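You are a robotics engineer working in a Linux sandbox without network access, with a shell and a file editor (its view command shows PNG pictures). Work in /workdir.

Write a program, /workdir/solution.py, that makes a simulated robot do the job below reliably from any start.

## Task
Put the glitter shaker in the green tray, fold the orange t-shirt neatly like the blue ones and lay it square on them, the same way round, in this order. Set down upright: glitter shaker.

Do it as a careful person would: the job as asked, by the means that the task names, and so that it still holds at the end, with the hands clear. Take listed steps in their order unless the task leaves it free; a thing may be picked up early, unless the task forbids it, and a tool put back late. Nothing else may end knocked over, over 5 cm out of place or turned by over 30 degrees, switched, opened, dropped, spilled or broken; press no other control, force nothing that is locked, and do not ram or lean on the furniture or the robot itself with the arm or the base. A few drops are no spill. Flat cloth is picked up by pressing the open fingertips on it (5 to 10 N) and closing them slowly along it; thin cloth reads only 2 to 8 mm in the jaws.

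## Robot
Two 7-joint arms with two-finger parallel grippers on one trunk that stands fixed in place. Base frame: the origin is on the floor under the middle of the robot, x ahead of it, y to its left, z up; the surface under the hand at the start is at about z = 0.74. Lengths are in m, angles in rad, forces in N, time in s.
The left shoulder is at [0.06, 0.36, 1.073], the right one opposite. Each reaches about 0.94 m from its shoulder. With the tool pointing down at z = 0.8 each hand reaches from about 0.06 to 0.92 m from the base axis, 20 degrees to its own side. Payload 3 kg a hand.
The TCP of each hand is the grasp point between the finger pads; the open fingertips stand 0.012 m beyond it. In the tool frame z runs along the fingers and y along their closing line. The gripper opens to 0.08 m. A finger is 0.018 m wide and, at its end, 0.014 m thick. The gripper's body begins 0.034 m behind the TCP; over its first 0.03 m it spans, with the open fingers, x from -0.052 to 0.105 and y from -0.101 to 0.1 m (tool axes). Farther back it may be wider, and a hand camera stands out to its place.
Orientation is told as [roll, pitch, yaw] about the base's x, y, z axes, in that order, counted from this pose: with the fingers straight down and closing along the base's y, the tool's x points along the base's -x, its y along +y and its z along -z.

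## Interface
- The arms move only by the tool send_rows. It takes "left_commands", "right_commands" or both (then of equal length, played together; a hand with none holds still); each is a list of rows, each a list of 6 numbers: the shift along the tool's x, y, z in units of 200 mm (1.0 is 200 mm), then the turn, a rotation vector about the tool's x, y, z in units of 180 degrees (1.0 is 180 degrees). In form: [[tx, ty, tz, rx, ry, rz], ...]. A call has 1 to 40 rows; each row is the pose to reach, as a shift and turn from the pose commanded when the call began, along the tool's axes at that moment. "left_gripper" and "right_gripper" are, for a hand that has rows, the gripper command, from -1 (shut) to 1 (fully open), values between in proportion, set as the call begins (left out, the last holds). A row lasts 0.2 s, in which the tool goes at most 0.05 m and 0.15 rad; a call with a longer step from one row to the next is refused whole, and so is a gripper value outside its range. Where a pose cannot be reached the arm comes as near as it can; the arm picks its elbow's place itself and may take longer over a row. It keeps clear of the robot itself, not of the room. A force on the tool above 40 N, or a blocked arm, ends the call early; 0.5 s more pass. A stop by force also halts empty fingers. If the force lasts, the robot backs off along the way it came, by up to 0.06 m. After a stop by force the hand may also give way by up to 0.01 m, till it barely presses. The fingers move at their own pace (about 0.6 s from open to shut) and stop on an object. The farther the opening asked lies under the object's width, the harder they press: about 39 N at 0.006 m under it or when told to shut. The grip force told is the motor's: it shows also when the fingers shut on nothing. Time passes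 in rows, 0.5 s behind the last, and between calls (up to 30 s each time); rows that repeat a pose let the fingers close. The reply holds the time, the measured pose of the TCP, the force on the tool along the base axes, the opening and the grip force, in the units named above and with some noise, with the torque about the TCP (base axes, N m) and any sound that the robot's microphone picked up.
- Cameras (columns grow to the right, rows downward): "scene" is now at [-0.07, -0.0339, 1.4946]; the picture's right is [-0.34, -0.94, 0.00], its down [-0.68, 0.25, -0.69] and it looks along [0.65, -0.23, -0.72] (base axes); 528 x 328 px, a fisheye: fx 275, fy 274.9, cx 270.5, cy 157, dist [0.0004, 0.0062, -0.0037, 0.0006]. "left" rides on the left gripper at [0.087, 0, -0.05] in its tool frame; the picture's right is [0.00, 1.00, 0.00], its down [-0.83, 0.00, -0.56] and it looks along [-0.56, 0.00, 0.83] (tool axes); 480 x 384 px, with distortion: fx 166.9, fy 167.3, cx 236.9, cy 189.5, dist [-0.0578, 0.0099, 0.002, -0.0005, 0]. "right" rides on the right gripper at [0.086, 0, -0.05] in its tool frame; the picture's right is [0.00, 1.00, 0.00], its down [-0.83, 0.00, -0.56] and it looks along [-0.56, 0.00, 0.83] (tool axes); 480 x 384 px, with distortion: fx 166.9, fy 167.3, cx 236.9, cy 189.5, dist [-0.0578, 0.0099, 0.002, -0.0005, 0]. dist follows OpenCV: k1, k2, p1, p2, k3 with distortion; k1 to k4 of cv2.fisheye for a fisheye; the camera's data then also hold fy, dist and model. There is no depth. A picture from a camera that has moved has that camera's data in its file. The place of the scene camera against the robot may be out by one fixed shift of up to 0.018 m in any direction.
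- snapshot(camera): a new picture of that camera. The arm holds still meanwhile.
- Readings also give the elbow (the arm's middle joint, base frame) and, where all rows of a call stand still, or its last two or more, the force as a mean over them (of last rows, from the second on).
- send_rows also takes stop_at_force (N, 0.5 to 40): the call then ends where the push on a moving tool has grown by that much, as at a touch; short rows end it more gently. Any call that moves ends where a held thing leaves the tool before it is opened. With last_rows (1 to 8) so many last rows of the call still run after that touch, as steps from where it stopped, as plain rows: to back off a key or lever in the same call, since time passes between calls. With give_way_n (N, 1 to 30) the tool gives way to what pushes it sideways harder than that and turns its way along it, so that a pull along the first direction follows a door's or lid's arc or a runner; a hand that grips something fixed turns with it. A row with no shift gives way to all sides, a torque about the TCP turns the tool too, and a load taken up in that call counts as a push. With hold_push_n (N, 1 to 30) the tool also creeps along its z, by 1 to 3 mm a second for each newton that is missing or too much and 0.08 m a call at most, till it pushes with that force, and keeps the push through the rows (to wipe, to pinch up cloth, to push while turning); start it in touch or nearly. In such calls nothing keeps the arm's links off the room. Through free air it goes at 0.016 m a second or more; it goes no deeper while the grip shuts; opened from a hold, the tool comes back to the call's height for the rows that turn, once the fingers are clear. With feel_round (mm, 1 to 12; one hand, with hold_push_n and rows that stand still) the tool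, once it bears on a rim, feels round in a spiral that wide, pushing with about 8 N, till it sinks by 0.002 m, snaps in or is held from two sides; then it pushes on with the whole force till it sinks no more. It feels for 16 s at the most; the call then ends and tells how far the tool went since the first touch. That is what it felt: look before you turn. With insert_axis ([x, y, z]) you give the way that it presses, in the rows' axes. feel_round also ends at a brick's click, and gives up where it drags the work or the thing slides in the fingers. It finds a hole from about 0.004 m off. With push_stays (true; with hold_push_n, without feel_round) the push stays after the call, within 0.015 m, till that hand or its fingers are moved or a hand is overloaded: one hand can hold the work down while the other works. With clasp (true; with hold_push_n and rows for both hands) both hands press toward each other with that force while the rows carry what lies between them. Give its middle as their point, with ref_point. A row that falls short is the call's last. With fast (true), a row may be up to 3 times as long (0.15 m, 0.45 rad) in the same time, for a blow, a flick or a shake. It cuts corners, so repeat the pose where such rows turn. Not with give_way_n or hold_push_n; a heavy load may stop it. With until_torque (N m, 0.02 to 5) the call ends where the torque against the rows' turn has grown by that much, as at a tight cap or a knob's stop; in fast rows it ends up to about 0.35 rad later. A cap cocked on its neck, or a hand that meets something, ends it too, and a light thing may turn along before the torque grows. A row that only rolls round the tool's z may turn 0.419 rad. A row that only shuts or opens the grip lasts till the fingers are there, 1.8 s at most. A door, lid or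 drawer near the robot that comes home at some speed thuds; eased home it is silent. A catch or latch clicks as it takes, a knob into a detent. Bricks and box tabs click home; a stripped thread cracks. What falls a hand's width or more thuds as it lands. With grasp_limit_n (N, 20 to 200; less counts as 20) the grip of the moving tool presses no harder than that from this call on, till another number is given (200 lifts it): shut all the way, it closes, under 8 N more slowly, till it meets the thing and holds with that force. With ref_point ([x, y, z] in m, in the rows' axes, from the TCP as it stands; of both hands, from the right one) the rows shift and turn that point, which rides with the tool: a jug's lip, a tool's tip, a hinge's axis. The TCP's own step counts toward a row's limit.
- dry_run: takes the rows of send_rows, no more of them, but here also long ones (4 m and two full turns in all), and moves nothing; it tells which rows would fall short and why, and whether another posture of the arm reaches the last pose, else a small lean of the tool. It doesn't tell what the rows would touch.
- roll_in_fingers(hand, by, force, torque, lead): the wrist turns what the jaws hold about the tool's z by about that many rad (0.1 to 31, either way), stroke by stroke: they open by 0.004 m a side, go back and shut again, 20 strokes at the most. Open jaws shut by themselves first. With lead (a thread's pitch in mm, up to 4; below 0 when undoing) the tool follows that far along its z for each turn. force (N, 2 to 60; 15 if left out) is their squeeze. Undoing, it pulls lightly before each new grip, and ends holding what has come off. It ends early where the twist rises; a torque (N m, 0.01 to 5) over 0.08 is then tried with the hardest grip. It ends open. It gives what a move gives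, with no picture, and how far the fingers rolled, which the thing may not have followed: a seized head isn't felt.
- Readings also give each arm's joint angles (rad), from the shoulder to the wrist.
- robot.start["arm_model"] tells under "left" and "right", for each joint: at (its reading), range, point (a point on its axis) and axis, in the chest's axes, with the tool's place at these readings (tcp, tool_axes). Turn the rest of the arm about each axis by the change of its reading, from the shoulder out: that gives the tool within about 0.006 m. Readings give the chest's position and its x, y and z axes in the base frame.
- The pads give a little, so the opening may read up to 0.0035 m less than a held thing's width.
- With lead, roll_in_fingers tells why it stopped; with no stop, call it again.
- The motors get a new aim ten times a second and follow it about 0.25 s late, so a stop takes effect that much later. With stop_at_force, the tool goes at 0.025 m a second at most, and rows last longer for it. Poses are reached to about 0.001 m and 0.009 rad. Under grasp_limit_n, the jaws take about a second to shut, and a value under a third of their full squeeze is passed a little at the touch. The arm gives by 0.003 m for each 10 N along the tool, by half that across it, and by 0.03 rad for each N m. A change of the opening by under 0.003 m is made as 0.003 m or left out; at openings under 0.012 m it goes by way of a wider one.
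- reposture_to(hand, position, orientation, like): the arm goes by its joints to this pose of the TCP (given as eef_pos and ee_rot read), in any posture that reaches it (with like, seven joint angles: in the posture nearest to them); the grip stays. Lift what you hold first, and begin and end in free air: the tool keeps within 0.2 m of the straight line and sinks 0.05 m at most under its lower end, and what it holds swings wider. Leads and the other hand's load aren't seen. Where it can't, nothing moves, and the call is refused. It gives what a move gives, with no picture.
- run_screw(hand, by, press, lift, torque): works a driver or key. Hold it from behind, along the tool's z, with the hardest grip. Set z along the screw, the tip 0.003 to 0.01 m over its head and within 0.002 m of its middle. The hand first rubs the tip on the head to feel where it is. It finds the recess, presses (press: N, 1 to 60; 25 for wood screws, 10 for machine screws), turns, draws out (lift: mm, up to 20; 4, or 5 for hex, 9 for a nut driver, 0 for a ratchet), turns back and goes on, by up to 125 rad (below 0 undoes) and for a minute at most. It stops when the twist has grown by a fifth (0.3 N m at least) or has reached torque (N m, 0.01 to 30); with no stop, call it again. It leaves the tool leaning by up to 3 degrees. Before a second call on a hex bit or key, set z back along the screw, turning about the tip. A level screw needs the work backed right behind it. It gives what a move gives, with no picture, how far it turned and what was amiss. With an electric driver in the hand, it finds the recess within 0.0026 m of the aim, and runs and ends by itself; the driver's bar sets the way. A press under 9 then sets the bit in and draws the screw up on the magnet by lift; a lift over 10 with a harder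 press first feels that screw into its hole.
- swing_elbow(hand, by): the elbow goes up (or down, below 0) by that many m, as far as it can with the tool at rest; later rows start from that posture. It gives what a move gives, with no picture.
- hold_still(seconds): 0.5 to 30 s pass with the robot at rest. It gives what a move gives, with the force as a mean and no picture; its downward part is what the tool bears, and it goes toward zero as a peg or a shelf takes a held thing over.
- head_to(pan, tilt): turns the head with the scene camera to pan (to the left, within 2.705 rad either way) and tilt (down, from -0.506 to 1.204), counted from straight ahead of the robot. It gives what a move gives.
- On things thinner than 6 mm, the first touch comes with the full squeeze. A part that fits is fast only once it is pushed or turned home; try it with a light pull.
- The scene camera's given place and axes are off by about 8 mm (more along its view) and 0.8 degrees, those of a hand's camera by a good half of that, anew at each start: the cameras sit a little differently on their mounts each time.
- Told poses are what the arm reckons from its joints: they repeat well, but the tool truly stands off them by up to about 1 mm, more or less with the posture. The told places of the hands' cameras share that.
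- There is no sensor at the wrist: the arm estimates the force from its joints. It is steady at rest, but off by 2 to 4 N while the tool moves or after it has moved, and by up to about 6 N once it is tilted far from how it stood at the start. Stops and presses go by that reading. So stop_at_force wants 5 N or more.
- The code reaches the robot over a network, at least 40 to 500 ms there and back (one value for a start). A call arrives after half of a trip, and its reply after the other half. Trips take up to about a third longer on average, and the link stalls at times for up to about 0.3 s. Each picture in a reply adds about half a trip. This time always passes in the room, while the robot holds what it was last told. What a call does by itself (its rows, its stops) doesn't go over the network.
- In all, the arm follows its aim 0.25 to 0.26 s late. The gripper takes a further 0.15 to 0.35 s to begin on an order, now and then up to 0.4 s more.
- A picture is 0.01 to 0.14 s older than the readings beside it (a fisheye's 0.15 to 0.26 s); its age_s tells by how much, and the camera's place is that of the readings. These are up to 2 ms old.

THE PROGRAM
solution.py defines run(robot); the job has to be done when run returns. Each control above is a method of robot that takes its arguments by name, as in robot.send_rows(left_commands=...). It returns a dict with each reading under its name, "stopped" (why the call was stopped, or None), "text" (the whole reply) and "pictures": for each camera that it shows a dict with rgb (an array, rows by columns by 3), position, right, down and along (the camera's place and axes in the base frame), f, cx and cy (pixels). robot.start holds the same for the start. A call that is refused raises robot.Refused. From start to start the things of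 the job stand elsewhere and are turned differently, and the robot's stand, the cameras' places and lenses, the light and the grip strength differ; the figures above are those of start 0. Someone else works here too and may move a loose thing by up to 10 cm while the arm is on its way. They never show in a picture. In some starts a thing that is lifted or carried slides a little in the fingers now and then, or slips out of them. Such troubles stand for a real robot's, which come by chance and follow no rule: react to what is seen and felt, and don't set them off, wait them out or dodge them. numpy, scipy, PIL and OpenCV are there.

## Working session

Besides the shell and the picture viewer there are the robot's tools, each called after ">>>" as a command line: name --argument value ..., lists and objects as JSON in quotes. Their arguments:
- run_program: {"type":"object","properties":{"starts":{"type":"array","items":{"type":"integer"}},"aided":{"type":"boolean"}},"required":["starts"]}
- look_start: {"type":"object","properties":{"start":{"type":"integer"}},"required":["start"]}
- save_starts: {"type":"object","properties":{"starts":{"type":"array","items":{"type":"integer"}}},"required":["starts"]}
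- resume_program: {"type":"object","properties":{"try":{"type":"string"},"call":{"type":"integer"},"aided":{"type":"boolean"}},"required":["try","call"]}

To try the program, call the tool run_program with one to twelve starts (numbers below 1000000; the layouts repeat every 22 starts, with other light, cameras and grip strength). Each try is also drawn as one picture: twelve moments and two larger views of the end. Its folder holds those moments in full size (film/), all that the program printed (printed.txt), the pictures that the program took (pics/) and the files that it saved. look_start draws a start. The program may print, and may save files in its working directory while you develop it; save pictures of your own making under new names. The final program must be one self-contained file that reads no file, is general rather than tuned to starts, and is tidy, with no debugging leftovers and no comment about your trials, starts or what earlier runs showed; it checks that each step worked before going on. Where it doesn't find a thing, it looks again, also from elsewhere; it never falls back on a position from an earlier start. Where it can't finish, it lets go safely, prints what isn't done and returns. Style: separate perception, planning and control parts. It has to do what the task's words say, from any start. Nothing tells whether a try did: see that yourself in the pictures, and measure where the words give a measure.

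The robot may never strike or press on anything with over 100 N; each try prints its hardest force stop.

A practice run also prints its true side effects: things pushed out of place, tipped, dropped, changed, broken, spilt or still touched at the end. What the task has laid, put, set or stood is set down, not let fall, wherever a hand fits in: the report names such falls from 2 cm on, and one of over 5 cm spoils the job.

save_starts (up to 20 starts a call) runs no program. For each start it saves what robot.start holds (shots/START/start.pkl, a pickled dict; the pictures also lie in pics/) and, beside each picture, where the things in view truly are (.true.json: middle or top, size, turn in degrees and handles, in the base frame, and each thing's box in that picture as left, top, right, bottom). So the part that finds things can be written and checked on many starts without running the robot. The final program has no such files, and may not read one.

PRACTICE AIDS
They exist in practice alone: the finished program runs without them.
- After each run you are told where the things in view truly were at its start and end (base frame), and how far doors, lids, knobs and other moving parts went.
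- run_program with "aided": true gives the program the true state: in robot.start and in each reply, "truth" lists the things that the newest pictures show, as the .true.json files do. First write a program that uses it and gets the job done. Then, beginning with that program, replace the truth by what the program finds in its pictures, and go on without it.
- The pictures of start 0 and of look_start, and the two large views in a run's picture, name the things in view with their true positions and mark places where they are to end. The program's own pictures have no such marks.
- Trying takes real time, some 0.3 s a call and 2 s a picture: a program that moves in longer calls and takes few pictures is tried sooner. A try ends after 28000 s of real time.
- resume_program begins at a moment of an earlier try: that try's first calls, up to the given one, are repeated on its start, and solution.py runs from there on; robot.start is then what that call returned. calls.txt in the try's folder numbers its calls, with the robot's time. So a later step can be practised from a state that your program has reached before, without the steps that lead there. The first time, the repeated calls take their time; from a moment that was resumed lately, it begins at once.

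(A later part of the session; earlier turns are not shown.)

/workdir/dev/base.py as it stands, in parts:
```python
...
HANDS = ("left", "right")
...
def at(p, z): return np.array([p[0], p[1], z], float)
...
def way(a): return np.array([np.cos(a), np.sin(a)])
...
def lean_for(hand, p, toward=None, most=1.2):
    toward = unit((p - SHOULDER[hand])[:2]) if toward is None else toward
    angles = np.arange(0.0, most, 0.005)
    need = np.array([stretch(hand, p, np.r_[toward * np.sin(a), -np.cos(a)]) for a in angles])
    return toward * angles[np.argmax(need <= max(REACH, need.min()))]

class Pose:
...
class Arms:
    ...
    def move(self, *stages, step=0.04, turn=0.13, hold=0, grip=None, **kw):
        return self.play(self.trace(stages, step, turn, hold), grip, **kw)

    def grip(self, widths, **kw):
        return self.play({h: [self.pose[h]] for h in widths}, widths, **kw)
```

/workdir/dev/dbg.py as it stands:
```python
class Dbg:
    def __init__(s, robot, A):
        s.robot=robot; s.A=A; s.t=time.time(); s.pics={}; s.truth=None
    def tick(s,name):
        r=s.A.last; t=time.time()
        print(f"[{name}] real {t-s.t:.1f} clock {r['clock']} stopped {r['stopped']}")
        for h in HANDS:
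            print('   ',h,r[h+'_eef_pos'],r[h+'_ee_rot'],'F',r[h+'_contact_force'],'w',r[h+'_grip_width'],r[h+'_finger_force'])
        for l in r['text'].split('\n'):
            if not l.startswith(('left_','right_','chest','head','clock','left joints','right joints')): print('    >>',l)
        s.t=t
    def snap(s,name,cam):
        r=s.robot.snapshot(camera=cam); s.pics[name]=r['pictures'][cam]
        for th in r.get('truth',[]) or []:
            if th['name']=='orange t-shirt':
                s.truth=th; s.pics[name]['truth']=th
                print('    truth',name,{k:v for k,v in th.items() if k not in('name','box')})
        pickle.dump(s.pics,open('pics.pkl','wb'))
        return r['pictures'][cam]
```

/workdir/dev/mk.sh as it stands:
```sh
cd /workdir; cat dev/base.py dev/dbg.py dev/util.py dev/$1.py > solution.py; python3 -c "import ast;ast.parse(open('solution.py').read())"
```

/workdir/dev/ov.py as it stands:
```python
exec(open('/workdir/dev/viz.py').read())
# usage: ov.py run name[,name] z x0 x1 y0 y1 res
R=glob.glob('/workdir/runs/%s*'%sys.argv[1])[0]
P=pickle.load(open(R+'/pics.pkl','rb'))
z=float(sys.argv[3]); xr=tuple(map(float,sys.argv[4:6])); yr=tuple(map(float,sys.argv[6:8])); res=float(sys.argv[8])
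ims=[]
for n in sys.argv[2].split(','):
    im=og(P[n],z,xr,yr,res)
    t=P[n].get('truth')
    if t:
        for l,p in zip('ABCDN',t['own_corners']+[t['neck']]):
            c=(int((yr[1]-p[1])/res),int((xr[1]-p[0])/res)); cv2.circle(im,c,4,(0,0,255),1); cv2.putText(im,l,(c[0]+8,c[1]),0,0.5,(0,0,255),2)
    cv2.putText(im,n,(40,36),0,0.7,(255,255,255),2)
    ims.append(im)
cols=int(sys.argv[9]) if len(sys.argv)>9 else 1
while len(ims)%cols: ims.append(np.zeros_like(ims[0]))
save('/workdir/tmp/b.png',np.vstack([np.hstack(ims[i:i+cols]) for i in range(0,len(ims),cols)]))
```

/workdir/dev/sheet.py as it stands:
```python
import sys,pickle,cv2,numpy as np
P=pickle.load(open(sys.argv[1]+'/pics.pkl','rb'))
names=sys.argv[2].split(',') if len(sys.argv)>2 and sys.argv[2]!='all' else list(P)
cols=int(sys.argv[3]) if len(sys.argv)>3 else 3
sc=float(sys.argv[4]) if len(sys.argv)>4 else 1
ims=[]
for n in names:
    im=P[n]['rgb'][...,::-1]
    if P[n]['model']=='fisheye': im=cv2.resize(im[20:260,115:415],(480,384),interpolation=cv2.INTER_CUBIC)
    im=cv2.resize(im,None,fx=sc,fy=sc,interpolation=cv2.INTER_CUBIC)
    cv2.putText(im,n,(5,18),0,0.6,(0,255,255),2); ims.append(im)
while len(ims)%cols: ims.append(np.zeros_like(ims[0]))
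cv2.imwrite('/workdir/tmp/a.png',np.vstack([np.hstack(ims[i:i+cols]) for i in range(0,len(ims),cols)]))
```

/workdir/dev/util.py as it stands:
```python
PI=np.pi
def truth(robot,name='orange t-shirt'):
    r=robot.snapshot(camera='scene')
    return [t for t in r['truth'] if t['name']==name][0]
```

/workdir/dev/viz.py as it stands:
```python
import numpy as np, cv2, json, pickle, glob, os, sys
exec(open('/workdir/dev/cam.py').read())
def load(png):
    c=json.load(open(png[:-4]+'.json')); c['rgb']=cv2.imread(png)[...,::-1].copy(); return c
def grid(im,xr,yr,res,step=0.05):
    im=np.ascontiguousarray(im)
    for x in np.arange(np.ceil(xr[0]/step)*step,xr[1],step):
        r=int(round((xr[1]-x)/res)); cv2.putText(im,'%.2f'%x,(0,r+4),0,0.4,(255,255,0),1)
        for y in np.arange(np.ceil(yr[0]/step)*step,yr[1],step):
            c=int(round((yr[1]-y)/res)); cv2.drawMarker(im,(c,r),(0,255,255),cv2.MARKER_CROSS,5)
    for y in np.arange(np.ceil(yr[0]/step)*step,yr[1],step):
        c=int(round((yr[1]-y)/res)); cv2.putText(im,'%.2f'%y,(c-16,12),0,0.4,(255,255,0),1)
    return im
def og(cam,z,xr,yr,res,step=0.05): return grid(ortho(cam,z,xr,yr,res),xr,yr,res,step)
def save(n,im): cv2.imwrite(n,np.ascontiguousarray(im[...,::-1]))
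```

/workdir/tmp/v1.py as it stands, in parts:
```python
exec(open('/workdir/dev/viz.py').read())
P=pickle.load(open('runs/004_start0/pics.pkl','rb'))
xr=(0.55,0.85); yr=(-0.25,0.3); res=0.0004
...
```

>>> resume_program --try "018_start0" --call 53 --aided true

```text
start 0: the program ran to its end; ended at 137 s after 18 calls; force stops 0; side effects: none; picture: runs/019_start0/film.png
truly, at the start (base frame, m): glitter shaker middle [0.706, -0.282, 0.766], turned 119.0 degrees; green tray top [0.74, 0.353, 0.744], turned -93.0 degrees; orange t-shirt middle [0.704, 0.06, 0.75], its own corners (two of the hem, then the upper outer ends) [[0.644, 0.157, 0.767], [0.622, 0.117, 0.742], [0.71, 0.245, 0.758], [0.664, -0.209, 0.741]], the middle of its top edge [0.67, -0.019, 0.772], 42% lying open; small tray middle [0.74, 0.353, 0.752], turned -93.0 degrees
truly, at the end (base frame, m): glitter shaker middle [0.746, 0.376, 0.77], turned 120.0 degrees; orange t-shirt middle [0.591, 0.193, 0.748], its own corners (two of the hem, then the upper outer ends) [[0.6, 0.006, 0.75], [0.516, 0.08, 0.607], [0.65, 0.188, 0.763], [0.694, 0.183, 0.75]], the middle of its top edge [0.597, 0.265, 0.761], 31% lying open; small tray middle [0.741, 0.361, 0.752], turned -91.0 degrees
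hort by 0.008 m and 0.0 rad)']
[fold] real 18.9 clock 131.7 stopped None
    left [0.7169, 0.2399, 0.9333] [0.003, 0.0, 3.138] F [-2.1, 0.8, -1.2] w 0.0034 32.5
    right [0.5345, 0.2464, 0.932] [0.0, -0.303, 0.002] F [1.6, 0.9, 0.6] w 0.004 39.4
    >> right hand out of reach, approached as far as the arm can: row 4 (row 4: the arm would meet the other arm; short by 0.008 m and 0.0 rad)
    truth s3 {'centre': [0.594, 0.196, 0.795], 'corners': [[0.547, 0.294, 0.912], [0.504, 0.024, 0.73], [0.654, 0.006, 0.742], [0.733, 0.241, 0.925]], 'top_z': 0.943, 'own_corners': [[0.6, 0.006, 0.75], [0.509, 0.085, 0.608], [0.648, 0.186, 0.836], [0.705, 0.19, 0.831]], 'lies_open': 0.3, 'neck': [0.615, 0.274, 0.926]}
    truth l3 {'centre': [0.594, 0.196, 0.795], 'corners': [[0.547, 0.294, 0.912], [0.504, 0.024, 0.73], [0.654, 0.006, 0.742], [0.733, 0.241, 0.925]], 'top_z': 0.943, 'own_corners': [[0.6, 0.006, 0.75], [0.508, 0.085, 0.608], [0.648, 0.186, 0.836], [0.707, 0.192, 0.83]], 'lies_open': 0.3, 'neck': [0.615, 0.274, 0.926]}
    truth r3 {'centre': [0.594, 0.196, 0.795], 'corners': [[0.547, 0.294, 0.912], [0.504, 0.024, 0.73], [0.654, 0.006, 0.742], [0.733, 0.241, 0.925]], 'top_z': 0.943, 'own_corners': [[0.6, 0.006, 0.75], [0.508, 0.085, 0.608], [0.648, 0.186, 0.836], [0.708, 0.193, 0.83]], 'lies_open': 0.3, 'neck': [0.615, 0.274, 0.926]}
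CUT None ['left hand out of reach, approached as far as the arm can: row 6 (row 6: the arm would meet the other arm; short by 0.032 m and 0.0 rad)']
[look] real 17.1 clock 136.5 stopped None
    left [0.7161, 0.0816, 0.818] [0.0, 0.005, 3.14] F [-1.6, 0.5, -0.1] w 0.0205 0.1
    right [0.5362, 0.058, 0.8001] [0.0, -0.303, 0.002] F [0.6, -0.3, 0.1] w 0.0199 0.1
    >> left hand out of reach, approached as far as the arm can: row 6 (row 6: the arm would meet the other arm; short by 0.032 m and 0.0 rad)
    truth l5 {'centre': [0.591, 0.193, 0.748], 'corners': [[0.496, 0.284, 0.742], [0.506, 0.019, 0.74], [0.654, 0.007, 0.742], [0.708, 0.269, 0.761]], 'top_z': 0.836, 'own_corners': [[0.6, 0.006, 0.75], [0.516, 0.08, 0.607], [0.65, 0.188, 0.763], [0.694, 0.183, 0.75]], 'lies_open': 0.31, 'neck': [0.597, 0.265, 0.761]}
    truth s5 {'centre': [0.591, 0.193, 0.748], 'corners': [[0.496, 0.284, 0.742], [0.506, 0.019, 0.74], [0.654, 0.007, 0.742], [0.708, 0.269, 0.761]], 'top_z': 0.836, 'own_corners': [[0.6, 0.006, 0.75], [0.516, 0.08, 0.607], [0.65, 0.188, 0.763], [0.694, 0.183, 0.75]], 'lies_open': 0.31, 'neck': [0.597, 0.265, 0.761]}
```

```bash
cd /workdir; python3 dev/sheet.py runs/019_start0 l1,r1,s2,s3,l5,s5 3; grep -v truth runs/019_start0/printed.txt | cut -c1-200 | head -20;  tail -12 runs/019_start0/calls.txt | tr '\n' ';'
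```

```text
[touch] real 9.6 clock 118.5 stopped None
    left [0.7129, 0.1857, 0.7571] [0.004, -0.094, 3.14] F [-1.4, 0.4, 5.3] w 0.0365 0.1
    right [0.5418, 0.1817, 0.7577] [-0.002, -0.304, 0.005] F [0.0, -1.2, 6.8] w 0.0405 0.8
[shut] real 33.4 clock 124.3 stopped None
    left [0.7126, 0.1855, 0.7575] [0.005, -0.089, 3.138] F [-0.9, -0.5, 6.4] w 0.008 4.9
    right [0.5416, 0.1814, 0.7578] [0.002, -0.307, 0.0] F [1.4, -0.7, 7.9] w 0.004 38.9
[drag] real 20.7 clock 128.0 stopped None
    left [0.7166, 0.328, 0.9211] [-0.003, -0.094, 3.138] F [-1.6, -0.4, -1.1] w 0.0034 32.3
    right [0.5341, 0.3286, 0.9203] [0.0, -0.303, 0.002] F [0.9, -1.7, 0.0] w 0.004 39.2
hem 0.045500000000000006
CUT None ['right hand out of reach, approached as far as the arm can: row 4 (row 4: the arm would meet the other arm; short by 0.008 m and 0.0 rad)']
[fold] real 18.9 clock 131.7 stopped None
    left [0.7169, 0.2399, 0.9333] [0.003, 0.0, 3.138] F [-2.1, 0.8, -1.2] w 0.0034 32.5
    right [0.5345, 0.2464, 0.932] [0.0, -0.303, 0.002] F [1.6, 0.9, 0.6] w 0.004 39.4
    >> right hand out of reach, approached as far as the arm can: row 4 (row 4: the arm would meet the other arm; short by 0.008 m and 0.0 rad)
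CUT None ['left hand out of reach, approached as far as the arm can: row 6 (row 6: the arm would meet the other arm; short by 0.032 m and 0.0 rad)']
[look] real 17.1 clock 136.5 stopped None
    left [0.7161, 0.0816, 0.818] [0.0, 0.005, 3.14] F [-1.6, 0.5, -0.1] w 0.0205 0.1
    right [0.5362, 0.058, 0.8001] [0.0, -0.303, 0.002] F [0.6, -0.3, 0.1] w 0.0199 0.1
    >> left hand out of reach, approached as far as the arm can: row 6 (row 6: the arm would meet the other arm; short by 0.032 m and 0.0 rad)
60 124.5 s snapshot;61 128.0 s send_rows;62 128.1 s snapshot;63 128.2 s snapshot;64 131.7 s send_rows;65 131.8 s snapshot;66 131.9 s snapshot;67 132.0 s snapshot;68 134.0 s send_rows;69 136.5 s send_rows;70 136.6 s snapshot;71 136.7 s snapshot;
```

View /workdir/tmp/a.png

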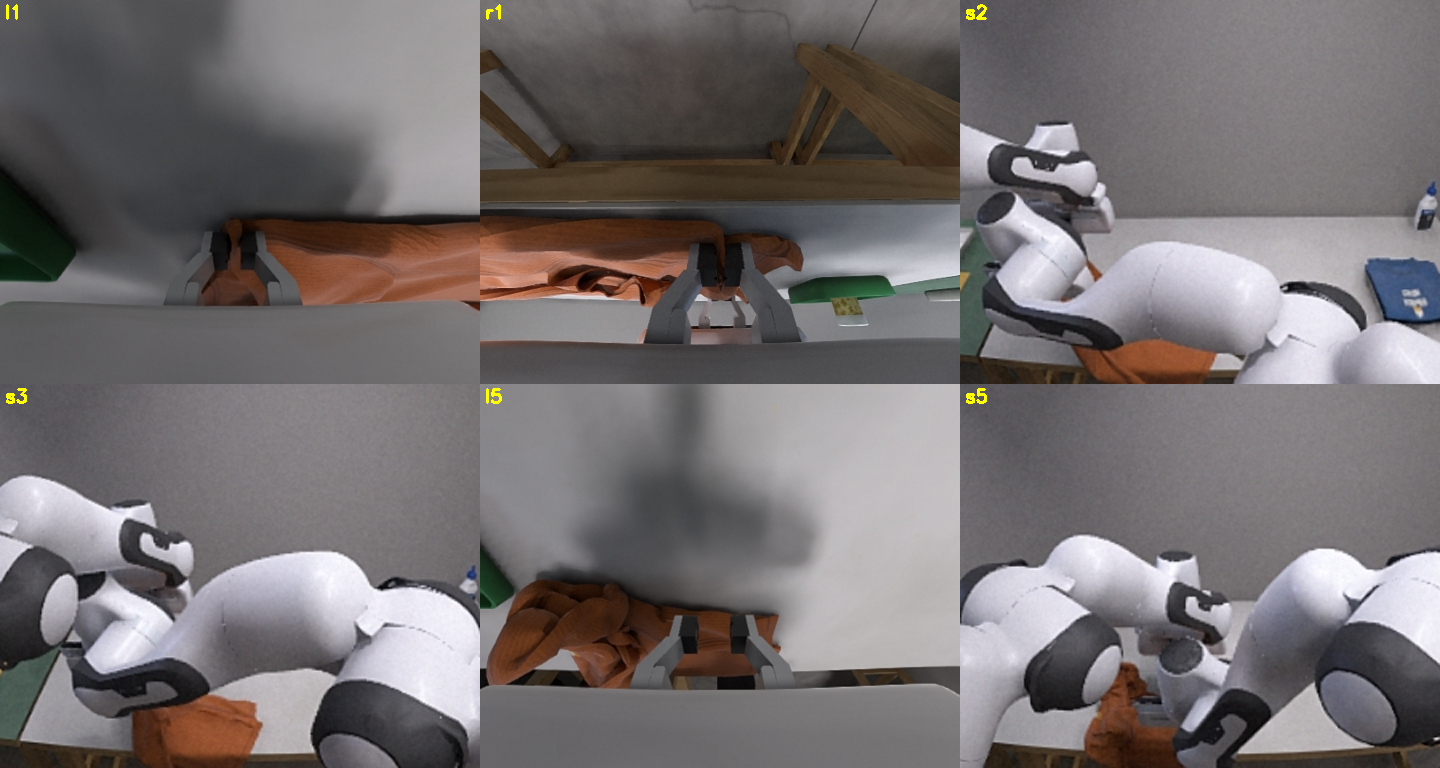

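```bash
cd /workdir; cat > dev/e16.py <<'E'
def run(robot):
    A = Arms(robot); D=Dbg(robot,A)
    P=np.array([0.618,-0.035]); z=0.7535; V=[0,0]
    A.move(dict(left=Pose([0.6,0.35,1.0],0),right=Pose(at(P,0.82),0,V)),step=0.048,grip={'right':0.08})
    A.move(dict(right=Pose(at(P,z),0,V)),step=0.02); D.tick('touch')
    A.move(dict(right=Pose([0.72,-0.04,z],0.15,V)),step=0.02); D.tick('slide'); D.snap('s1','scene')
    A.move(dict(right=Pose([0.79,-0.05,z],PI/4,V)),dict(right=Pose([0.79,-0.07,z],PI/2,V)),step=0.02,turn=0.08); D.tick('turn'); D.snap('s2','scene')
    A.move(dict(right=Pose([0.79,-0.07,0.82],PI/2,V)),dict(right=Pose([0.70,-0.07,1.0],0,V)),step=0.048)
    D.snap('r3','right')
E
bash dev/mk.sh e16
```

```text
(no output)
```

>>> resume_program --try "018_start0" --call 53 --aided true

```text
start 0: the program ran to its end; ended at 122 s after 8 calls; force stops 0; side effects: none; picture: runs/020_start0/film.png
truly, at the start (base frame, m): glitter shaker middle [0.706, -0.282, 0.766], turned 119.0 degrees; green tray top [0.74, 0.353, 0.744], turned -93.0 degrees; orange t-shirt middle [0.704, 0.06, 0.75], its own corners (two of the hem, then the upper outer ends) [[0.644, 0.157, 0.767], [0.622, 0.117, 0.742], [0.71, 0.245, 0.758], [0.664, -0.209, 0.741]], the middle of its top edge [0.67, -0.019, 0.772], 42% lying open; small tray middle [0.74, 0.353, 0.752], turned -93.0 degrees
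truly, at the end (base frame, m): glitter shaker middle [0.746, 0.376, 0.77], turned 120.0 degrees; green tray top [0.741, 0.361, 0.744], turned -91.0 degrees; orange t-shirt middle [0.757, -0.046, 0.75], its own corners (two of the hem, then the upper outer ends) [[0.997, -0.086, 0.76], [0.913, -0.238, 0.751], [0.701, 0.037, 0.759], [0.654, -0.005, 0.766]], the middle of its top edge [0.602, 0.075, 0.742], 50% lying open; small tray middle [0.741, 0.361, 0.752], turned -91.0 degrees
[touch] real 5.4 clock 112.3 stopped None
    left [0.6005, 0.3496, 0.9999] [-0.004, -0.005, -0.004] F [0.1, -0.6, 0.4] w 0.0205 0.1
    right [0.6187, -0.0355, 0.7547] [0.002, -0.003, 0.005] F [-1.0, -1.6, 5.8] w 0.08 0.0
[slide] real 9.3 clock 114.1 stopped None
    left [0.6003, 0.3496, 0.9999] [-0.004, -0.005, -0.004] F [-0.2, -0.5, 0.6] w 0.0205 0.1
    right [0.7196, -0.0396, 0.7548] [0.0, -0.002, 0.154] F [-2.3, -1.1, 3.2] w 0.0798 0.0
    truth s1 {'centre': [0.7, 0.005, 0.749], 'corners': [[0.759, 0.211, 0.754], [0.576, 0.195, 0.751], [0.64, -0.264, 0.748], [0.838, -0.228, 0.743]], 'top_z': 0.777, 'own_corners': [[0.828, -0.22, 0.761], [0.652, -0.252, 0.751], [0.714, 0.123, 0.76], [0.651, 0.108, 0.765]], 'lies_open': 0.54, 'neck': [0.644, 0.204, 0.742]}
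[turn] real 26.7 clock 118.4 stopped None
    left [0.6005, 0.3496, 0.9999] [-0.004, -0.005, -0.004] F [-0.6, -0.3, 0.8] w 0.0205 0.0
    right [0.7906, -0.0703, 0.7548] [-0.002, -0.003, 1.571] F [0.3, 1.0, 3.4] w 0.0798 0.2
    truth s2 {'centre': [0.757, -0.044, 0.75], 'corners': [[0.684, 0.135, 0.743], [0.547, 0.031, 0.752], [0.908, -0.249, 0.747], [1.009, -0.08, 0.742]], 'top_z': 0.788, 'own_corners': [[0.998, -0.086, 0.76], [0.908, -0.232, 0.751], [0.701, 0.036, 0.759], [0.654, -0.005, 0.767]], 'lies_open': 0.49, 'neck': [0.602, 0.075, 0.742]}
    truth r3 {'centre': [0.757, -0.046, 0.75], 'corners': [[0.684, 0.135, 0.743], [0.547, 0.032, 0.752], [0.915, -0.254, 0.747], [1.009, -0.08, 0.742]], 'top_z': 0.787, 'own_corners': [[0.997, -0.086, 0.76], [0.913, -0.238, 0.751], [0.701, 0.037, 0.759], [0.654, -0.005, 0.766]], 'lies_open': 0.5, 'neck': [0.602, 0.075, 0.742]}
```

```bash
cd /workdir; python3 dev/sheet.py runs/020_start0 all 3; grep -v truth runs/020_start0/printed.txt | cut -c1-200 | head -20;  tail -5 runs/020_start0/calls.txt | tr '\n' ';'
```

```text
[touch] real 5.4 clock 112.3 stopped None
    left [0.6005, 0.3496, 0.9999] [-0.004, -0.005, -0.004] F [0.1, -0.6, 0.4] w 0.0205 0.1
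    right [0.6187, -0.0355, 0.7547] [0.002, -0.003, 0.005] F [-1.0, -1.6, 5.8] w 0.08 0.0
[slide] real 9.3 clock 114.1 stopped None
    left [0.6003, 0.3496, 0.9999] [-0.004, -0.005, -0.004] F [-0.2, -0.5, 0.6] w 0.0205 0.1
    right [0.7196, -0.0396, 0.7548] [0.0, -0.002, 0.154] F [-2.3, -1.1, 3.2] w 0.0798 0.0
[turn] real 26.7 clock 118.4 stopped None
    left [0.6005, 0.3496, 0.9999] [-0.004, -0.005, -0.004] F [-0.6, -0.3, 0.8] w 0.0205 0.0
    right [0.7906, -0.0703, 0.7548] [-0.002, -0.003, 1.571] F [0.3, 1.0, 3.4] w 0.0798 0.2
57 114.1 s snapshot;58 118.4 s send_rows;59 118.5 s snapshot;60 122.1 s send_rows;61 122.2 s snapshot;
```

View /workdir/tmp/a.png

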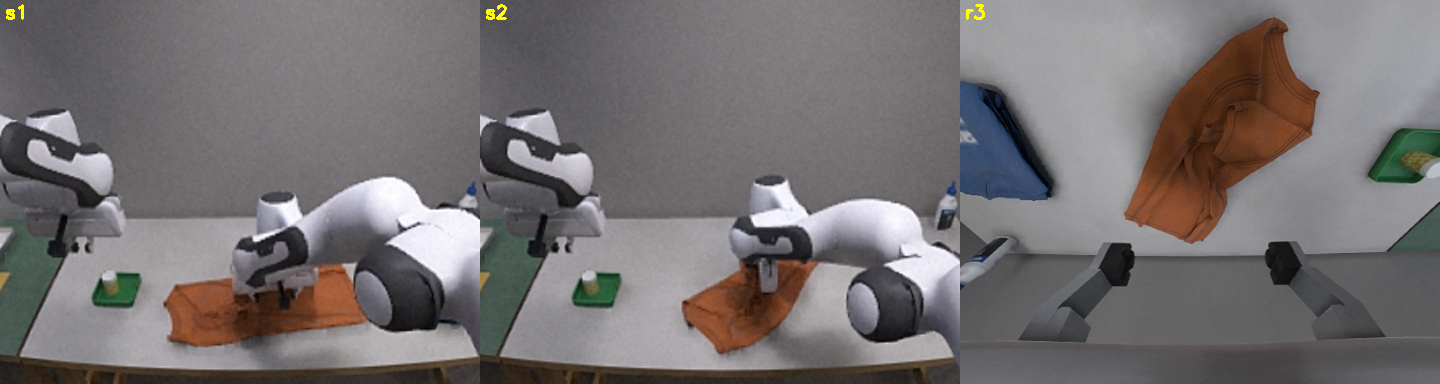

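```bash
cd /workdir; for r in 004 005 006 007 002; do python3 -c "
import pickle,glob
f=glob.glob('runs/$r*/pics.pkl')
if f:
  P=pickle.load(open(f[0],'rb')); print('$r',[(k,[round(x,2) for x in v['position']]) for k,v in P.items()][:8])"; done; ls pics start0 start0/pics
```

```text
004 [('l0', [np.float64(0.62), np.float64(0.13), np.float64(1.02)]), ('r0', [np.float64(0.66), np.float64(-0.5), np.float64(1.04)]), ('l1', [np.float64(0.63), np.float64(0.16), np.float64(0.94)]), ('r1', [np.float64(0.68), np.float64(-0.53), np.float64(0.95)]), ('l2', [np.float64(0.63), np.float64(0.05), np.float64(0.94)]), ('r2', [np.float64(0.53), np.float64(-0.53), np.float64(0.91)]), ('l3', [np.float64(0.63), np.float64(0.05), np.float64(0.94)]), ('r3', [np.float64(0.51), np.float64(-0.53), np.float64(0.9)])]
005 [('l0', [np.float64(0.71), np.float64(0.31), np.float64(0.87)]), ('r0', [np.float64(0.67), np.float64(-0.27), np.float64(0.89)]), ('l1', [np.float64(0.71), np.float64(0.31), np.float64(0.81)]), ('r1', [np.float64(0.67), np.float64(-0.27), np.float64(0.81)]), ('l2', [np.float64(0.71), np.float64(0.31), np.float64(0.81)]), ('r2', [np.float64(0.67), np.float64(-0.27), np.float64(0.81)]), ('l3', [np.float64(0.7), np.float64(0.31), np.float64(0.9)]), ('r3', [np.float64(0.67), np.float64(-0.27), np.float64(0.9)])]
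006 [('l1', [np.float64(0.71), np.float64(0.33), np.float64(0.8)]), ('r1', [np.float64(0.68), np.float64(-0.29), np.float64(0.81)]), ('l2', [np.float64(0.71), np.float64(0.33), np.float64(0.8)]), ('r2', [np.float64(0.68), np.float64(-0.29), np.float64(0.81)]), ('l4', [np.float64(0.62), np.float64(0.32), np.float64(1.32)]), ('r4', [np.float64(0.62), np.float64(-0.32), np.float64(1.32)]), ('s4', [np.float64(-0.05), np.float64(0.0), np.float64(1.52)])]
007 [('l0', [np.float64(0.71), np.float64(0.33), np.float64(0.9)]), ('s4', [np.float64(-0.05), np.float64(0.0), np.float64(1.52)]), ('s5', [np.float64(-0.05), np.float64(0.0), np.float64(1.52)]), ('l5', [np.float64(0.53), np.float64(0.31), np.float64(0.89)]), ('s6', [np.float64(-0.05), np.float64(0.0), np.float64(1.52)]), ('l6', [np.float64(0.45), np.float64(0.31), np.float64(0.86)]), ('s7', [np.float64(-0.05), np.float64(0.0), np.float64(1.52)]), ('l7', [np.float64(0.6), np.float64(0.31), np.float64(0.81)])]
pics:

start0:
pics

start0/pics:
000_left.json
000_left.png
000_right.json
000_right.png
000_scene.json
000_scene.png
```

```bash
cd /workdir; python3 - <<'E'
exec(open('/workdir/dev/viz.py').read())
P=pickle.load(open('runs/004_start0/pics.pkl','rb'))
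xr=(0.55,0.86); yr=(-0.25,0.3); res=0.00045
ims=[]
for n in ('l1','l2'):
    im=og(P[n],0.76,xr,yr,res)
    im=np.clip(im.astype(float)*1.35,0,255).astype(np.uint8)
    for l,p in zip('ABCDN',[[0.644, 0.157, 0.767], [0.622, 0.117, 0.742], [0.71, 0.245, 0.758], [0.664, -0.209, 0.741],[0.67, -0.019, 0.772]]):
        c=(int((yr[1]-p[1])/res),int((xr[1]-p[0])/res)); cv2.circle(im,c,4,(0,0,255),1); cv2.putText(im,l,(c[0]+8,c[1]),0,0.5,(0,0,255),2)
    ims.append(im)
save('tmp/b.png',ims[1])
E
```

```text
(no output)
```

View /workdir/tmp/b.png

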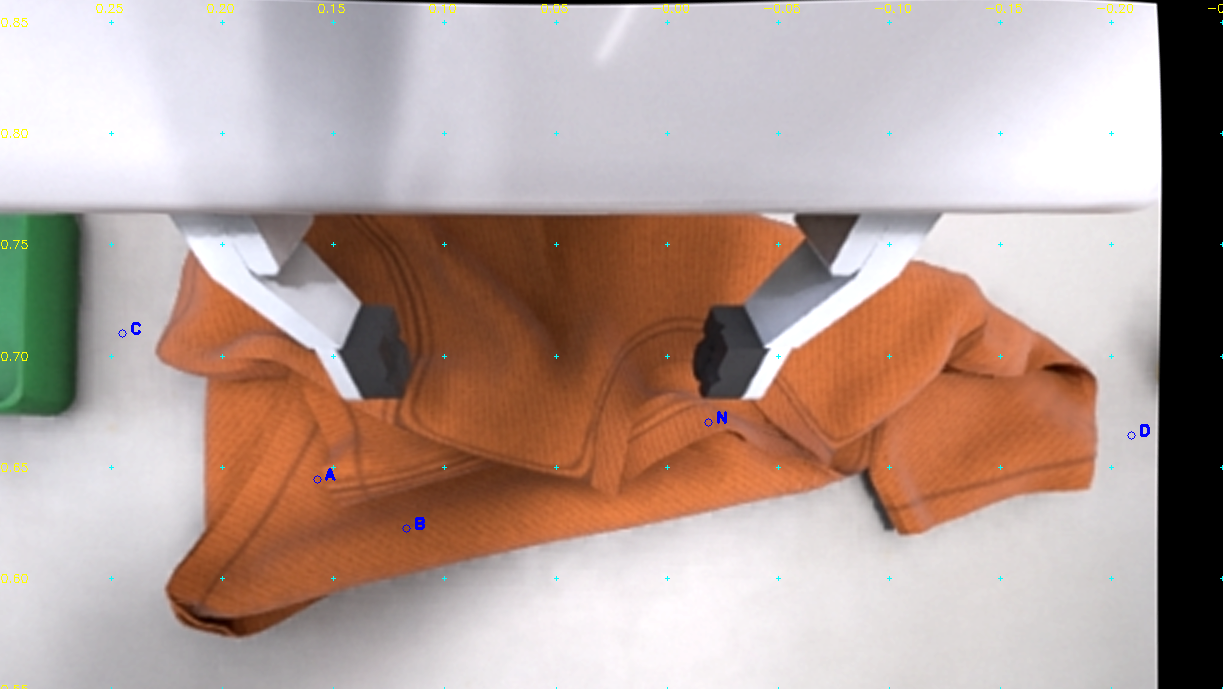

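```bash
cd /workdir; cat > dev/e17.py <<'E'
def run(robot):
    A = Arms(robot); D=Dbg(robot,A)
    n0=np.array([0.615,0.185]); n1=np.array([0.60,-0.06]); T=np.radians(80); z=0.7535
    def two(s,z=z,**k):
        th=T*s; n=n0+(n1-n0)*s**1.5+np.array([0.05*np.sin(PI*s),0]); r=n-0.27*way(PI/2+th)
        yr=PI/2+th
        return dict(left=Pose(at(n,z),-PI/2+th,[0,0]),right=Pose(at(r,z),yr,lean_for('right',at(r,0.7535),-way(yr)) if s>0.5 else [0,0]),**k)
    A.move(two(0,0.82),step=0.048,grip={'left':0.03,'right':0.06})
    A.move(two(0),step=0.02); D.tick('touch')
    A.move(*[two(s) for s in np.arange(1,11)/10],step=0.03); D.tick('turn'); D.snap('s2','scene')
    A.move(two(1,0.83),dict(right=Pose([0.62,-0.35,0.95],PI/2),left=Pose([0.68,-0.04,1.0],0,[0.1,0])),step=0.048)
    D.snap('l3','left')
E
bash dev/mk.sh e17
```

```text
(no output)
```

>>> resume_program --try "018_start0" --call 53 --aided true

```text
start 0: the program ran to its end; ended at 120 s after 6 calls; force stops 0; side effects: hs tee is still touched; picture: runs/021_start0/film.png
truly, at the start (base frame, m): glitter shaker middle [0.706, -0.282, 0.766], turned 119.0 degrees; green tray top [0.74, 0.353, 0.744], turned -93.0 degrees; orange t-shirt middle [0.704, 0.06, 0.75], its own corners (two of the hem, then the upper outer ends) [[0.644, 0.157, 0.767], [0.622, 0.117, 0.742], [0.71, 0.245, 0.758], [0.664, -0.209, 0.741]], the middle of its top edge [0.67, -0.019, 0.772], 42% lying open; small tray middle [0.74, 0.353, 0.752], turned -93.0 degrees
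truly, at the end (base frame, m): glitter shaker middle [0.746, 0.376, 0.77], turned 120.0 degrees; green tray top [0.741, 0.361, 0.744], turned -91.0 degrees; orange t-shirt middle [0.757, -0.04, 0.751], its own corners (two of the hem, then the upper outer ends) [[0.972, -0.178, 0.76], [0.835, -0.285, 0.751], [0.7, 0.068, 0.745], [0.669, 0.029, 0.778]], the middle of its top edge [0.617, 0.089, 0.762], 53% lying open; small tray middle [0.741, 0.361, 0.752], turned -91.0 degrees; folded blue t-shirt middle [0.719, -0.49, 0.771], turned -92.0 degrees; folded blue t-shirt middle [0.728, -0.501, 0.75], turned -95.0 degrees
[touch] real 13.7 clock 114.8 stopped None
    left [0.6167, 0.1842, 0.7555] [0.0, -0.005, -1.573] F [0.4, 0.4, 4.7] w 0.0296 0.1
    right [0.6152, -0.0857, 0.7547] [-0.003, 0.002, 1.571] F [-0.5, -1.5, 5.1] w 0.0604 0.1
CUT None ['right hand out of reach, approached as far as the arm can: row 10 (row 10: the arm is stretched; short by 0.015 m and 0.07 rad)']
[turn] real 16.3 clock 117.6 stopped None
    left [0.6609, 0.0975, 0.7557] [0.002, -0.007, -0.878] F [0.2, 0.3, 3.3] w 0.0298 0.0
    right [0.8183, -0.1072, 0.755] [-0.005, 0.002, 2.211] F [0.4, -1.0, 3.6] w 0.0604 0.4
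    >> right hand out of reach, approached as far as the arm can: row 10 (row 10: the arm is stretched; short by 0.015 m and 0.07 rad)
    truth s2 {'centre': [0.761, -0.029, 0.748], 'corners': [[0.733, 0.182, 0.752], [0.582, 0.098, 0.753], [0.822, -0.301, 0.747], [0.982, -0.179, 0.743]], 'top_z': 0.775, 'own_corners': [[0.967, -0.181, 0.759], [0.827, -0.285, 0.751], [0.729, 0.084, 0.759], [0.677, 0.047, 0.769]], 'lies_open': 0.55, 'neck': [0.636, 0.123, 0.744]}
CUT None ['left hand out of reach, approached as far as the arm can: row 5 (row 5: the arm would meet the other arm; short by 0.023 m and 0.087 rad)']
    truth l3 {'centre': [0.757, -0.04, 0.751], 'corners': [[0.704, 0.17, 0.754], [0.591, 0.054, 0.801], [0.83, -0.301, 0.747], [0.986, -0.176, 0.743]], 'top_z': 0.81, 'own_corners': [[0.972, -0.178, 0.76], [0.835, -0.285, 0.751], [0.7, 0.068, 0.745], [0.669, 0.029, 0.778]], 'lies_open': 0.53, 'neck': [0.617, 0.089, 0.763]}
```

```bash
cd /workdir; python3 dev/ov.py 021 l3 0.745 0.48 1.08 -0.32 0.18 0.0008 1; grep -v truth runs/021_start0/printed.txt | cut -c1-200 | head -20;  tail -4 runs/021_start0/calls.txt | tr '\n' ';'
```

```text
[touch] real 13.7 clock 114.8 stopped None
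    left [0.6167, 0.1842, 0.7555] [0.0, -0.005, -1.573] F [0.4, 0.4, 4.7] w 0.0296 0.1
    right [0.6152, -0.0857, 0.7547] [-0.003, 0.002, 1.571] F [-0.5, -1.5, 5.1] w 0.0604 0.1
CUT None ['right hand out of reach, approached as far as the arm can: row 10 (row 10: the arm is stretched; short by 0.015 m and 0.07 rad)']
[turn] real 16.3 clock 117.6 stopped None
    left [0.6609, 0.0975, 0.7557] [0.002, -0.007, -0.878] F [0.2, 0.3, 3.3] w 0.0298 0.0
    right [0.8183, -0.1072, 0.755] [-0.005, 0.002, 2.211] F [0.4, -1.0, 3.6] w 0.0604 0.4
    >> right hand out of reach, approached as far as the arm can: row 10 (row 10: the arm is stretched; short by 0.015 m and 0.07 rad)
CUT None ['left hand out of reach, approached as far as the arm can: row 5 (row 5: the arm would meet the other arm; short by 0.023 m and 0.087 rad)']
56 117.6 s send_rows;57 117.7 s snapshot;58 119.7 s send_rows;59 119.7 s snapshot;
```

View /workdir/tmp/b.png

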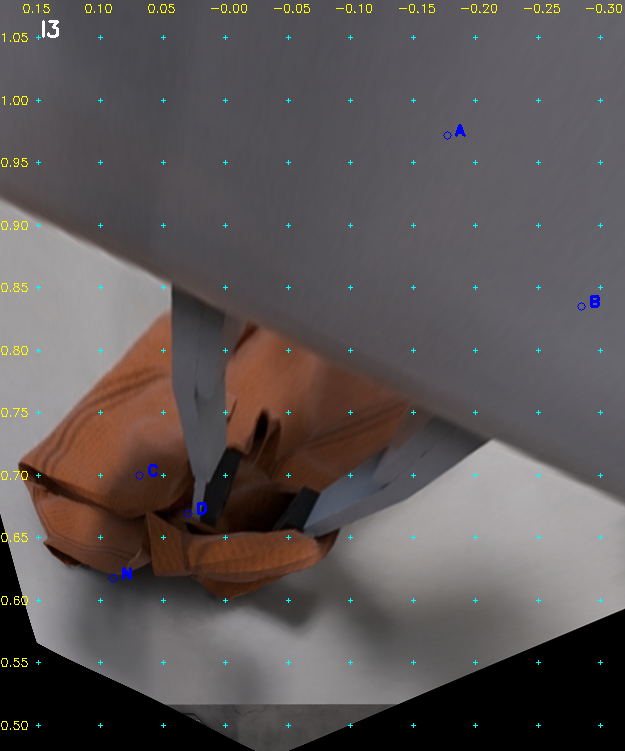

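```bash
cd /workdir; cat > dev/e17.py <<'E'
def run(robot):
    A = Arms(robot); D=Dbg(robot,A)
    n0=np.array([0.615,0.185]); n1=np.array([0.595,-0.05]); T=np.radians(75); z=0.7535
    def two(s,z=z,**k):
        th=T*s; n=n0+(n1-n0)*s**1.2+np.array([0.025*np.sin(PI*s),0]); r=n-0.25*way(PI/2+th)
        yr=PI/2+th
        ln=lean_for('right',at(r,0.7535),-way(yr)) if s>0.25 else np.zeros(2); print(s,r,ln)
        return dict(left=Pose(at(n,z),-PI/2+th,[0,0]),right=Pose(at(r,z),yr,ln),**k)
    A.move(two(0,0.82),step=0.048,grip={'left':0.03,'right':0.06})
    A.move(two(0),step=0.02); D.tick('touch')
    ok=A.move(*[two(s) for s in np.arange(1,11)/10],step=0.03); D.tick('turn'); D.snap('s2','scene')
    A.move({h:Pose(A.pose[h].p+[0,0,0.08],A.pose[h].yaw,A.pose[h].lean) for h in HANDS},dict(right=Pose([0.62,-0.4,0.95],PI/2)),dict(left=Pose([0.70,-0.04,1.0],0,[0.1,0])),step=0.048)
    D.snap('l3','left')
E
bash dev/mk.sh e17
```

```text
(no output)
```

>>> resume_program --try "018_start0" --call 53 --aided true

```text
start 0: the program ran to its end; ended at 123 s after 6 calls; force stops 0; side effects: none; picture: runs/022_start0/film.png
truly, at the start (base frame, m): glitter shaker middle [0.706, -0.282, 0.766], turned 119.0 degrees; green tray top [0.74, 0.353, 0.744], turned -93.0 degrees; orange t-shirt middle [0.704, 0.06, 0.75], its own corners (two of the hem, then the upper outer ends) [[0.644, 0.157, 0.767], [0.622, 0.117, 0.742], [0.71, 0.245, 0.758], [0.664, -0.209, 0.741]], the middle of its top edge [0.67, -0.019, 0.772], 42% lying open; small tray middle [0.74, 0.353, 0.752], turned -93.0 degrees
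truly, at the end (base frame, m): glitter shaker middle [0.746, 0.376, 0.77], turned 120.0 degrees; green tray top [0.741, 0.361, 0.744], turned -91.0 degrees; orange t-shirt middle [0.765, -0.082, 0.748], its own corners (two of the hem, then the upper outer ends) [[1.022, -0.126, 0.761], [0.939, -0.286, 0.751], [0.684, 0.005, 0.759], [0.654, -0.051, 0.766]], the middle of its top edge [0.577, 0.007, 0.744], 57% lying open; folded blue t-shirt middle [0.719, -0.49, 0.771], turned -92.0 degrees; folded blue t-shirt middle [0.728, -0.501, 0.75], turned -95.0 degrees
0 [ 0.615 -0.065] [0. 0.]
0 [ 0.615 -0.065] [0. 0.]
[touch] real 12.6 clock 114.6 stopped None
    left [0.6171, 0.1838, 0.7554] [0.0, -0.003, -1.571] F [-0.2, 0.6, 6.3] w 0.0296 0.1
    right [0.6155, -0.0654, 0.755] [-0.007, 0.002, 1.574] F [-0.7, -0.2, 5.2] w 0.0604 0.8
0.1 [ 0.65409506 -0.07768871] [0. 0.]
0.2 [ 0.69150027 -0.0905461 ] [0. 0.]
0.3 [ 0.72618026 -0.1013831 ] [ 0. -0.]
0.4 [ 0.75711599 -0.10976635] [ 0. -0.]
0.5 [ 0.78348485 -0.11562803] [ 0. -0.]
0.6 [ 0.80471854 -0.11908284] [ 0. -0.]
0.7 [ 0.82052766 -0.12036452] [ 0.10313593 -0.07913899]
0.8 [ 0.83089934 -0.11979427] [ 0.17320508 -0.1       ]
0.9 [ 0.83607064 -0.11776074] [ 0.1986341  -0.08227694]
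1.0 [ 0.83648146 -0.11470476] [ 0.19801479 -0.0530579 ]
CUT None ['left hand out of reach, approached as far as the arm can: row 18 (row 18: the arm would meet the other arm; short by 0.016 m and 0.07 rad)']
[turn] real 26.4 clock 118.8 stopped None
    left [0.6113, -0.007, 0.7554] [-0.002, -0.01, -0.47] F [-1.2, 0.8, 4.0] w 0.0298 0.0
    right [0.8365, -0.1178, 0.7563] [-0.005, 0.213, 2.752] F [-0.5, -1.6, 6.4] w 0.0604 0.1
    >> left hand out of reach, approached as far as the arm can: row 18 (row 18: the arm would meet the other arm; short by 0.016 m and 0.07 rad)
    truth s2 {'centre': [0.766, -0.082, 0.748], 'corners': [[0.647, 0.098, 0.755], [0.537, -0.038, 0.742], [0.941, -0.302, 0.748], [1.034, -0.124, 0.743]], 'top_z': 0.772, 'own_corners': [[1.022, -0.126, 0.761], [0.939, -0.286, 0.751], [0.684, 0.005, 0.759], [0.654, -0.051, 0.765]], 'lies_open': 0.56, 'neck': [0.578, 0.007, 0.743]}
    truth l3 {'centre': [0.765, -0.082, 0.748], 'corners': [[0.647, 0.098, 0.755], [0.536, -0.038, 0.742], [0.941, -0.302, 0.747], [1.034, -0.124, 0.743]], 'top_z': 0.772, 'own_corners': [[1.022, -0.126, 0.761], [0.939, -0.286, 0.751], [0.684, 0.005, 0.759], [0.654, -0.051, 0.766]], 'lies_open': 0.57, 'neck': [0.577, 0.007, 0.744]}
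```

```bash
cd /workdir; python3 dev/ov.py 022 l3 0.745 0.48 1.08 -0.36 0.18 0.0008 1; tail -4 runs/022_start0/calls.txt | tr '\n' ';'
```

```text
56 118.8 s send_rows;57 118.9 s snapshot;58 123.0 s send_rows;59 123.1 s snapshot;
```

View /workdir/tmp/b.png

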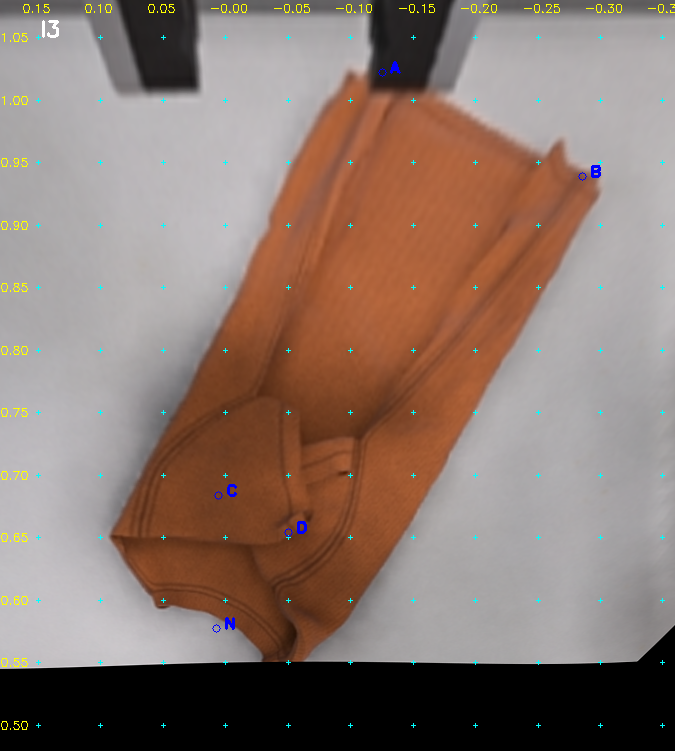

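```bash
cd /workdir; cat > dev/e18.py <<'E'
def run(robot):
    A = Arms(robot); D=Dbg(robot,A)
    a=np.radians(-28); e=way(a); n=way(a+PI/2)
    L=np.array([0.650,0.072]); R=np.array([0.581,-0.074]); Y=dict(left=a-PI/2,right=a+PI/2)
    def both(l,r,z,**k): return dict(left=Pose(at(l,z),Y['left']),right=Pose(at(r,z),Y['right']),**k)
    A.move(dict(left=Pose(at(L,0.88),Y['left'])),both(L,R,0.84),step=0.048,grip={'left':0.036,'right':0.036})
    if not A.move(both(L,R,0.753),step=0.02): return
    D.tick('touch')
    A.grip({'left':0,'right':0}); D.tick('shut')
    D.snap('l1','left'); D.snap('r1','right')
    hem=np.array([0.975,-0.205])-0.21*e; cr=hem-0.21*e; r=0.2
    def two(d,z,**k):
        c=cr+e*d; return both(c+n*0.087,c-n*0.087,z,**k)
    if not A.move(both(L-0.02*e,R-0.02*e,0.79),two(-0.17,0.85),step=0.03): return
    D.tick('drag'); D.snap('s2','scene')
    t=D.truth; h2=(np.array(t['own_corners'][0][:2])+np.array(t['own_corners'][1][:2]))/2; print('hem',hem,h2)
    cr=cr+e*((h2-hem)@e)
    if not A.move(*[two(-r*np.cos(s),0.757+r*np.sin(s)*0.85) for s in (0.9,1.3,1.7)],step=0.03): return
    D.snap('s3','scene'); D.snap('l3','left')
    if not A.move(*[two(-r*np.cos(s),0.757+r*np.sin(s)*0.85) for s in (2.1,2.5,2.8)],two(0.195,0.775),step=0.03): return
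    D.tick('fold'); D.snap('s4','scene')
    A.grip({'left':0.02,'right':0.02})
    A.move({h:Pose(A.pose[h].p+at(e*0.025,0),A.pose[h].yaw) for h in HANDS},{h:Pose(A.pose[h].p+at(e*0.02,0.08),A.pose[h].yaw) for h in HANDS},
           dict(left=Pose([0.6,0.35,1.0],0)),dict(right=Pose([0.70,-0.07,0.98],0)),step=0.04); D.tick('look')
    D.snap('r5','right'); D.snap('s5','scene')
E
bash dev/mk.sh e18
```

```text
(no output)
```

>>> resume_program --try "022_start0" --call 58 --aided true

```text
start 0: the program ran to its end; ended at 159 s after 16 calls; force stops 0; side effects: none; picture: runs/023_start0/film.png
truly, at the start (base frame, m): glitter shaker middle [0.706, -0.282, 0.766], turned 119.0 degrees; green tray top [0.74, 0.353, 0.744], turned -93.0 degrees; orange t-shirt middle [0.704, 0.06, 0.75], its own corners (two of the hem, then the upper outer ends) [[0.644, 0.157, 0.767], [0.622, 0.117, 0.742], [0.71, 0.245, 0.758], [0.664, -0.209, 0.741]], the middle of its top edge [0.67, -0.019, 0.772], 42% lying open; small tray middle [0.74, 0.353, 0.752], turned -93.0 degrees
truly, at the end (base frame, m): glitter shaker middle [0.746, 0.376, 0.77], turned 120.0 degrees; green tray top [0.741, 0.361, 0.744], turned -91.0 degrees; orange t-shirt middle [0.737, -0.075, 0.754], its own corners (two of the hem, then the upper outer ends) [[0.843, -0.043, 0.745], [0.764, -0.198, 0.75], [0.781, -0.068, 0.752], [0.807, -0.06, 0.749]], the middle of its top edge [0.764, -0.098, 0.771], 27% lying open; small tray middle [0.741, 0.361, 0.752], turned -91.0 degrees
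.0, 0.6] w 0.0032 39.0
    truth s2 {'centre': [0.576, 0.005, 0.767], 'corners': [[0.495, 0.165, 0.835], [0.383, 0.009, 0.837], [0.753, -0.212, 0.748], [0.829, 0.007, 0.742]], 'top_z': 0.859, 'own_corners': [[0.827, -0.03, 0.755], [0.75, -0.195, 0.752], [0.503, 0.095, 0.785], [0.484, 0.039, 0.795]], 'lies_open': 0.52, 'neck': [0.419, 0.08, 0.833]}
hem [ 0.78958101 -0.10641097] [ 0.7885 -0.1125]
    truth s3 {'centre': [0.654, -0.033, 0.8], 'corners': [[0.64, 0.102, 0.756], [0.539, -0.102, 0.756], [0.753, -0.212, 0.748], [0.829, 0.007, 0.742]], 'top_z': 0.935, 'own_corners': [[0.827, -0.031, 0.755], [0.75, -0.196, 0.752], [0.676, -0.001, 0.832], [0.71, 0.005, 0.832]], 'lies_open': 0.32, 'neck': [0.592, -0.012, 0.91]}
    truth l3 {'centre': [0.654, -0.033, 0.8], 'corners': [[0.64, 0.102, 0.756], [0.539, -0.102, 0.756], [0.753, -0.212, 0.748], [0.829, 0.007, 0.742]], 'top_z': 0.935, 'own_corners': [[0.827, -0.031, 0.755], [0.75, -0.196, 0.752], [0.675, -0.001, 0.832], [0.71, 0.003, 0.832]], 'lies_open': 0.32, 'neck': [0.592, -0.012, 0.909]}
[fold] real 51.8 clock 145.7 stopped None
    left [0.8196, -0.0252, 0.7758] [0.386, 0.007, -2.066] F [-0.6, 1.1, 2.1] w 0.0029 25.1
    right [0.7369, -0.1778, 0.7744] [0.0, 0.0, 1.082] F [1.1, -0.6, 1.9] w 0.0032 39.2
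    truth s4 {'centre': [0.721, -0.07, 0.753], 'corners': [[0.686, 0.075, 0.748], [0.578, -0.129, 0.757], [0.755, -0.209, 0.748], [0.838, -0.018, 0.759]], 'top_z': 0.785, 'own_corners': [[0.826, -0.034, 0.744], [0.752, -0.192, 0.749], [0.766, -0.06, 0.751], [0.793, -0.051, 0.745]], 'lies_open': 0.27, 'neck': [0.745, -0.093, 0.772]}
[look] real 52.5 clock 158.6 stopped None
    left [0.6031, 0.3506, 0.9989] [-0.004, -0.005, -0.012] F [-0.9, -0.8, -0.3] w 0.0199 0.0
    right [0.7, -0.0701, 0.9795] [-0.007, 0.005, -0.004] F [-0.4, -0.6, 1.2] w 0.0203 0.0
    truth r5 {'centre': [0.737, -0.075, 0.754], 'corners': [[0.707, 0.07, 0.748], [0.591, -0.129, 0.757], [0.766, -0.216, 0.746], [0.872, -0.045, 0.767]], 'top_z': 0.791, 'own_corners': [[0.843, -0.043, 0.745], [0.764, -0.198, 0.75], [0.781, -0.068, 0.752], [0.807, -0.06, 0.749]], 'lies_open': 0.27, 'neck': [0.764, -0.098, 0.771]}
    truth s5 {'centre': [0.737, -0.075, 0.754], 'corners': [[0.707, 0.07, 0.748], [0.591, -0.129, 0.757], [0.766, -0.216, 0.746], [0.872, -0.045, 0.767]], 'top_z': 0.791, 'own_corners': [[0.843, -0.043, 0.745], [0.764, -0.198, 0.75], [0.781, -0.068, 0.752], [0.807, -0.06, 0.749]], 'lies_open': 0.27, 'neck': [0.764, -0.098, 0.771]}
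```

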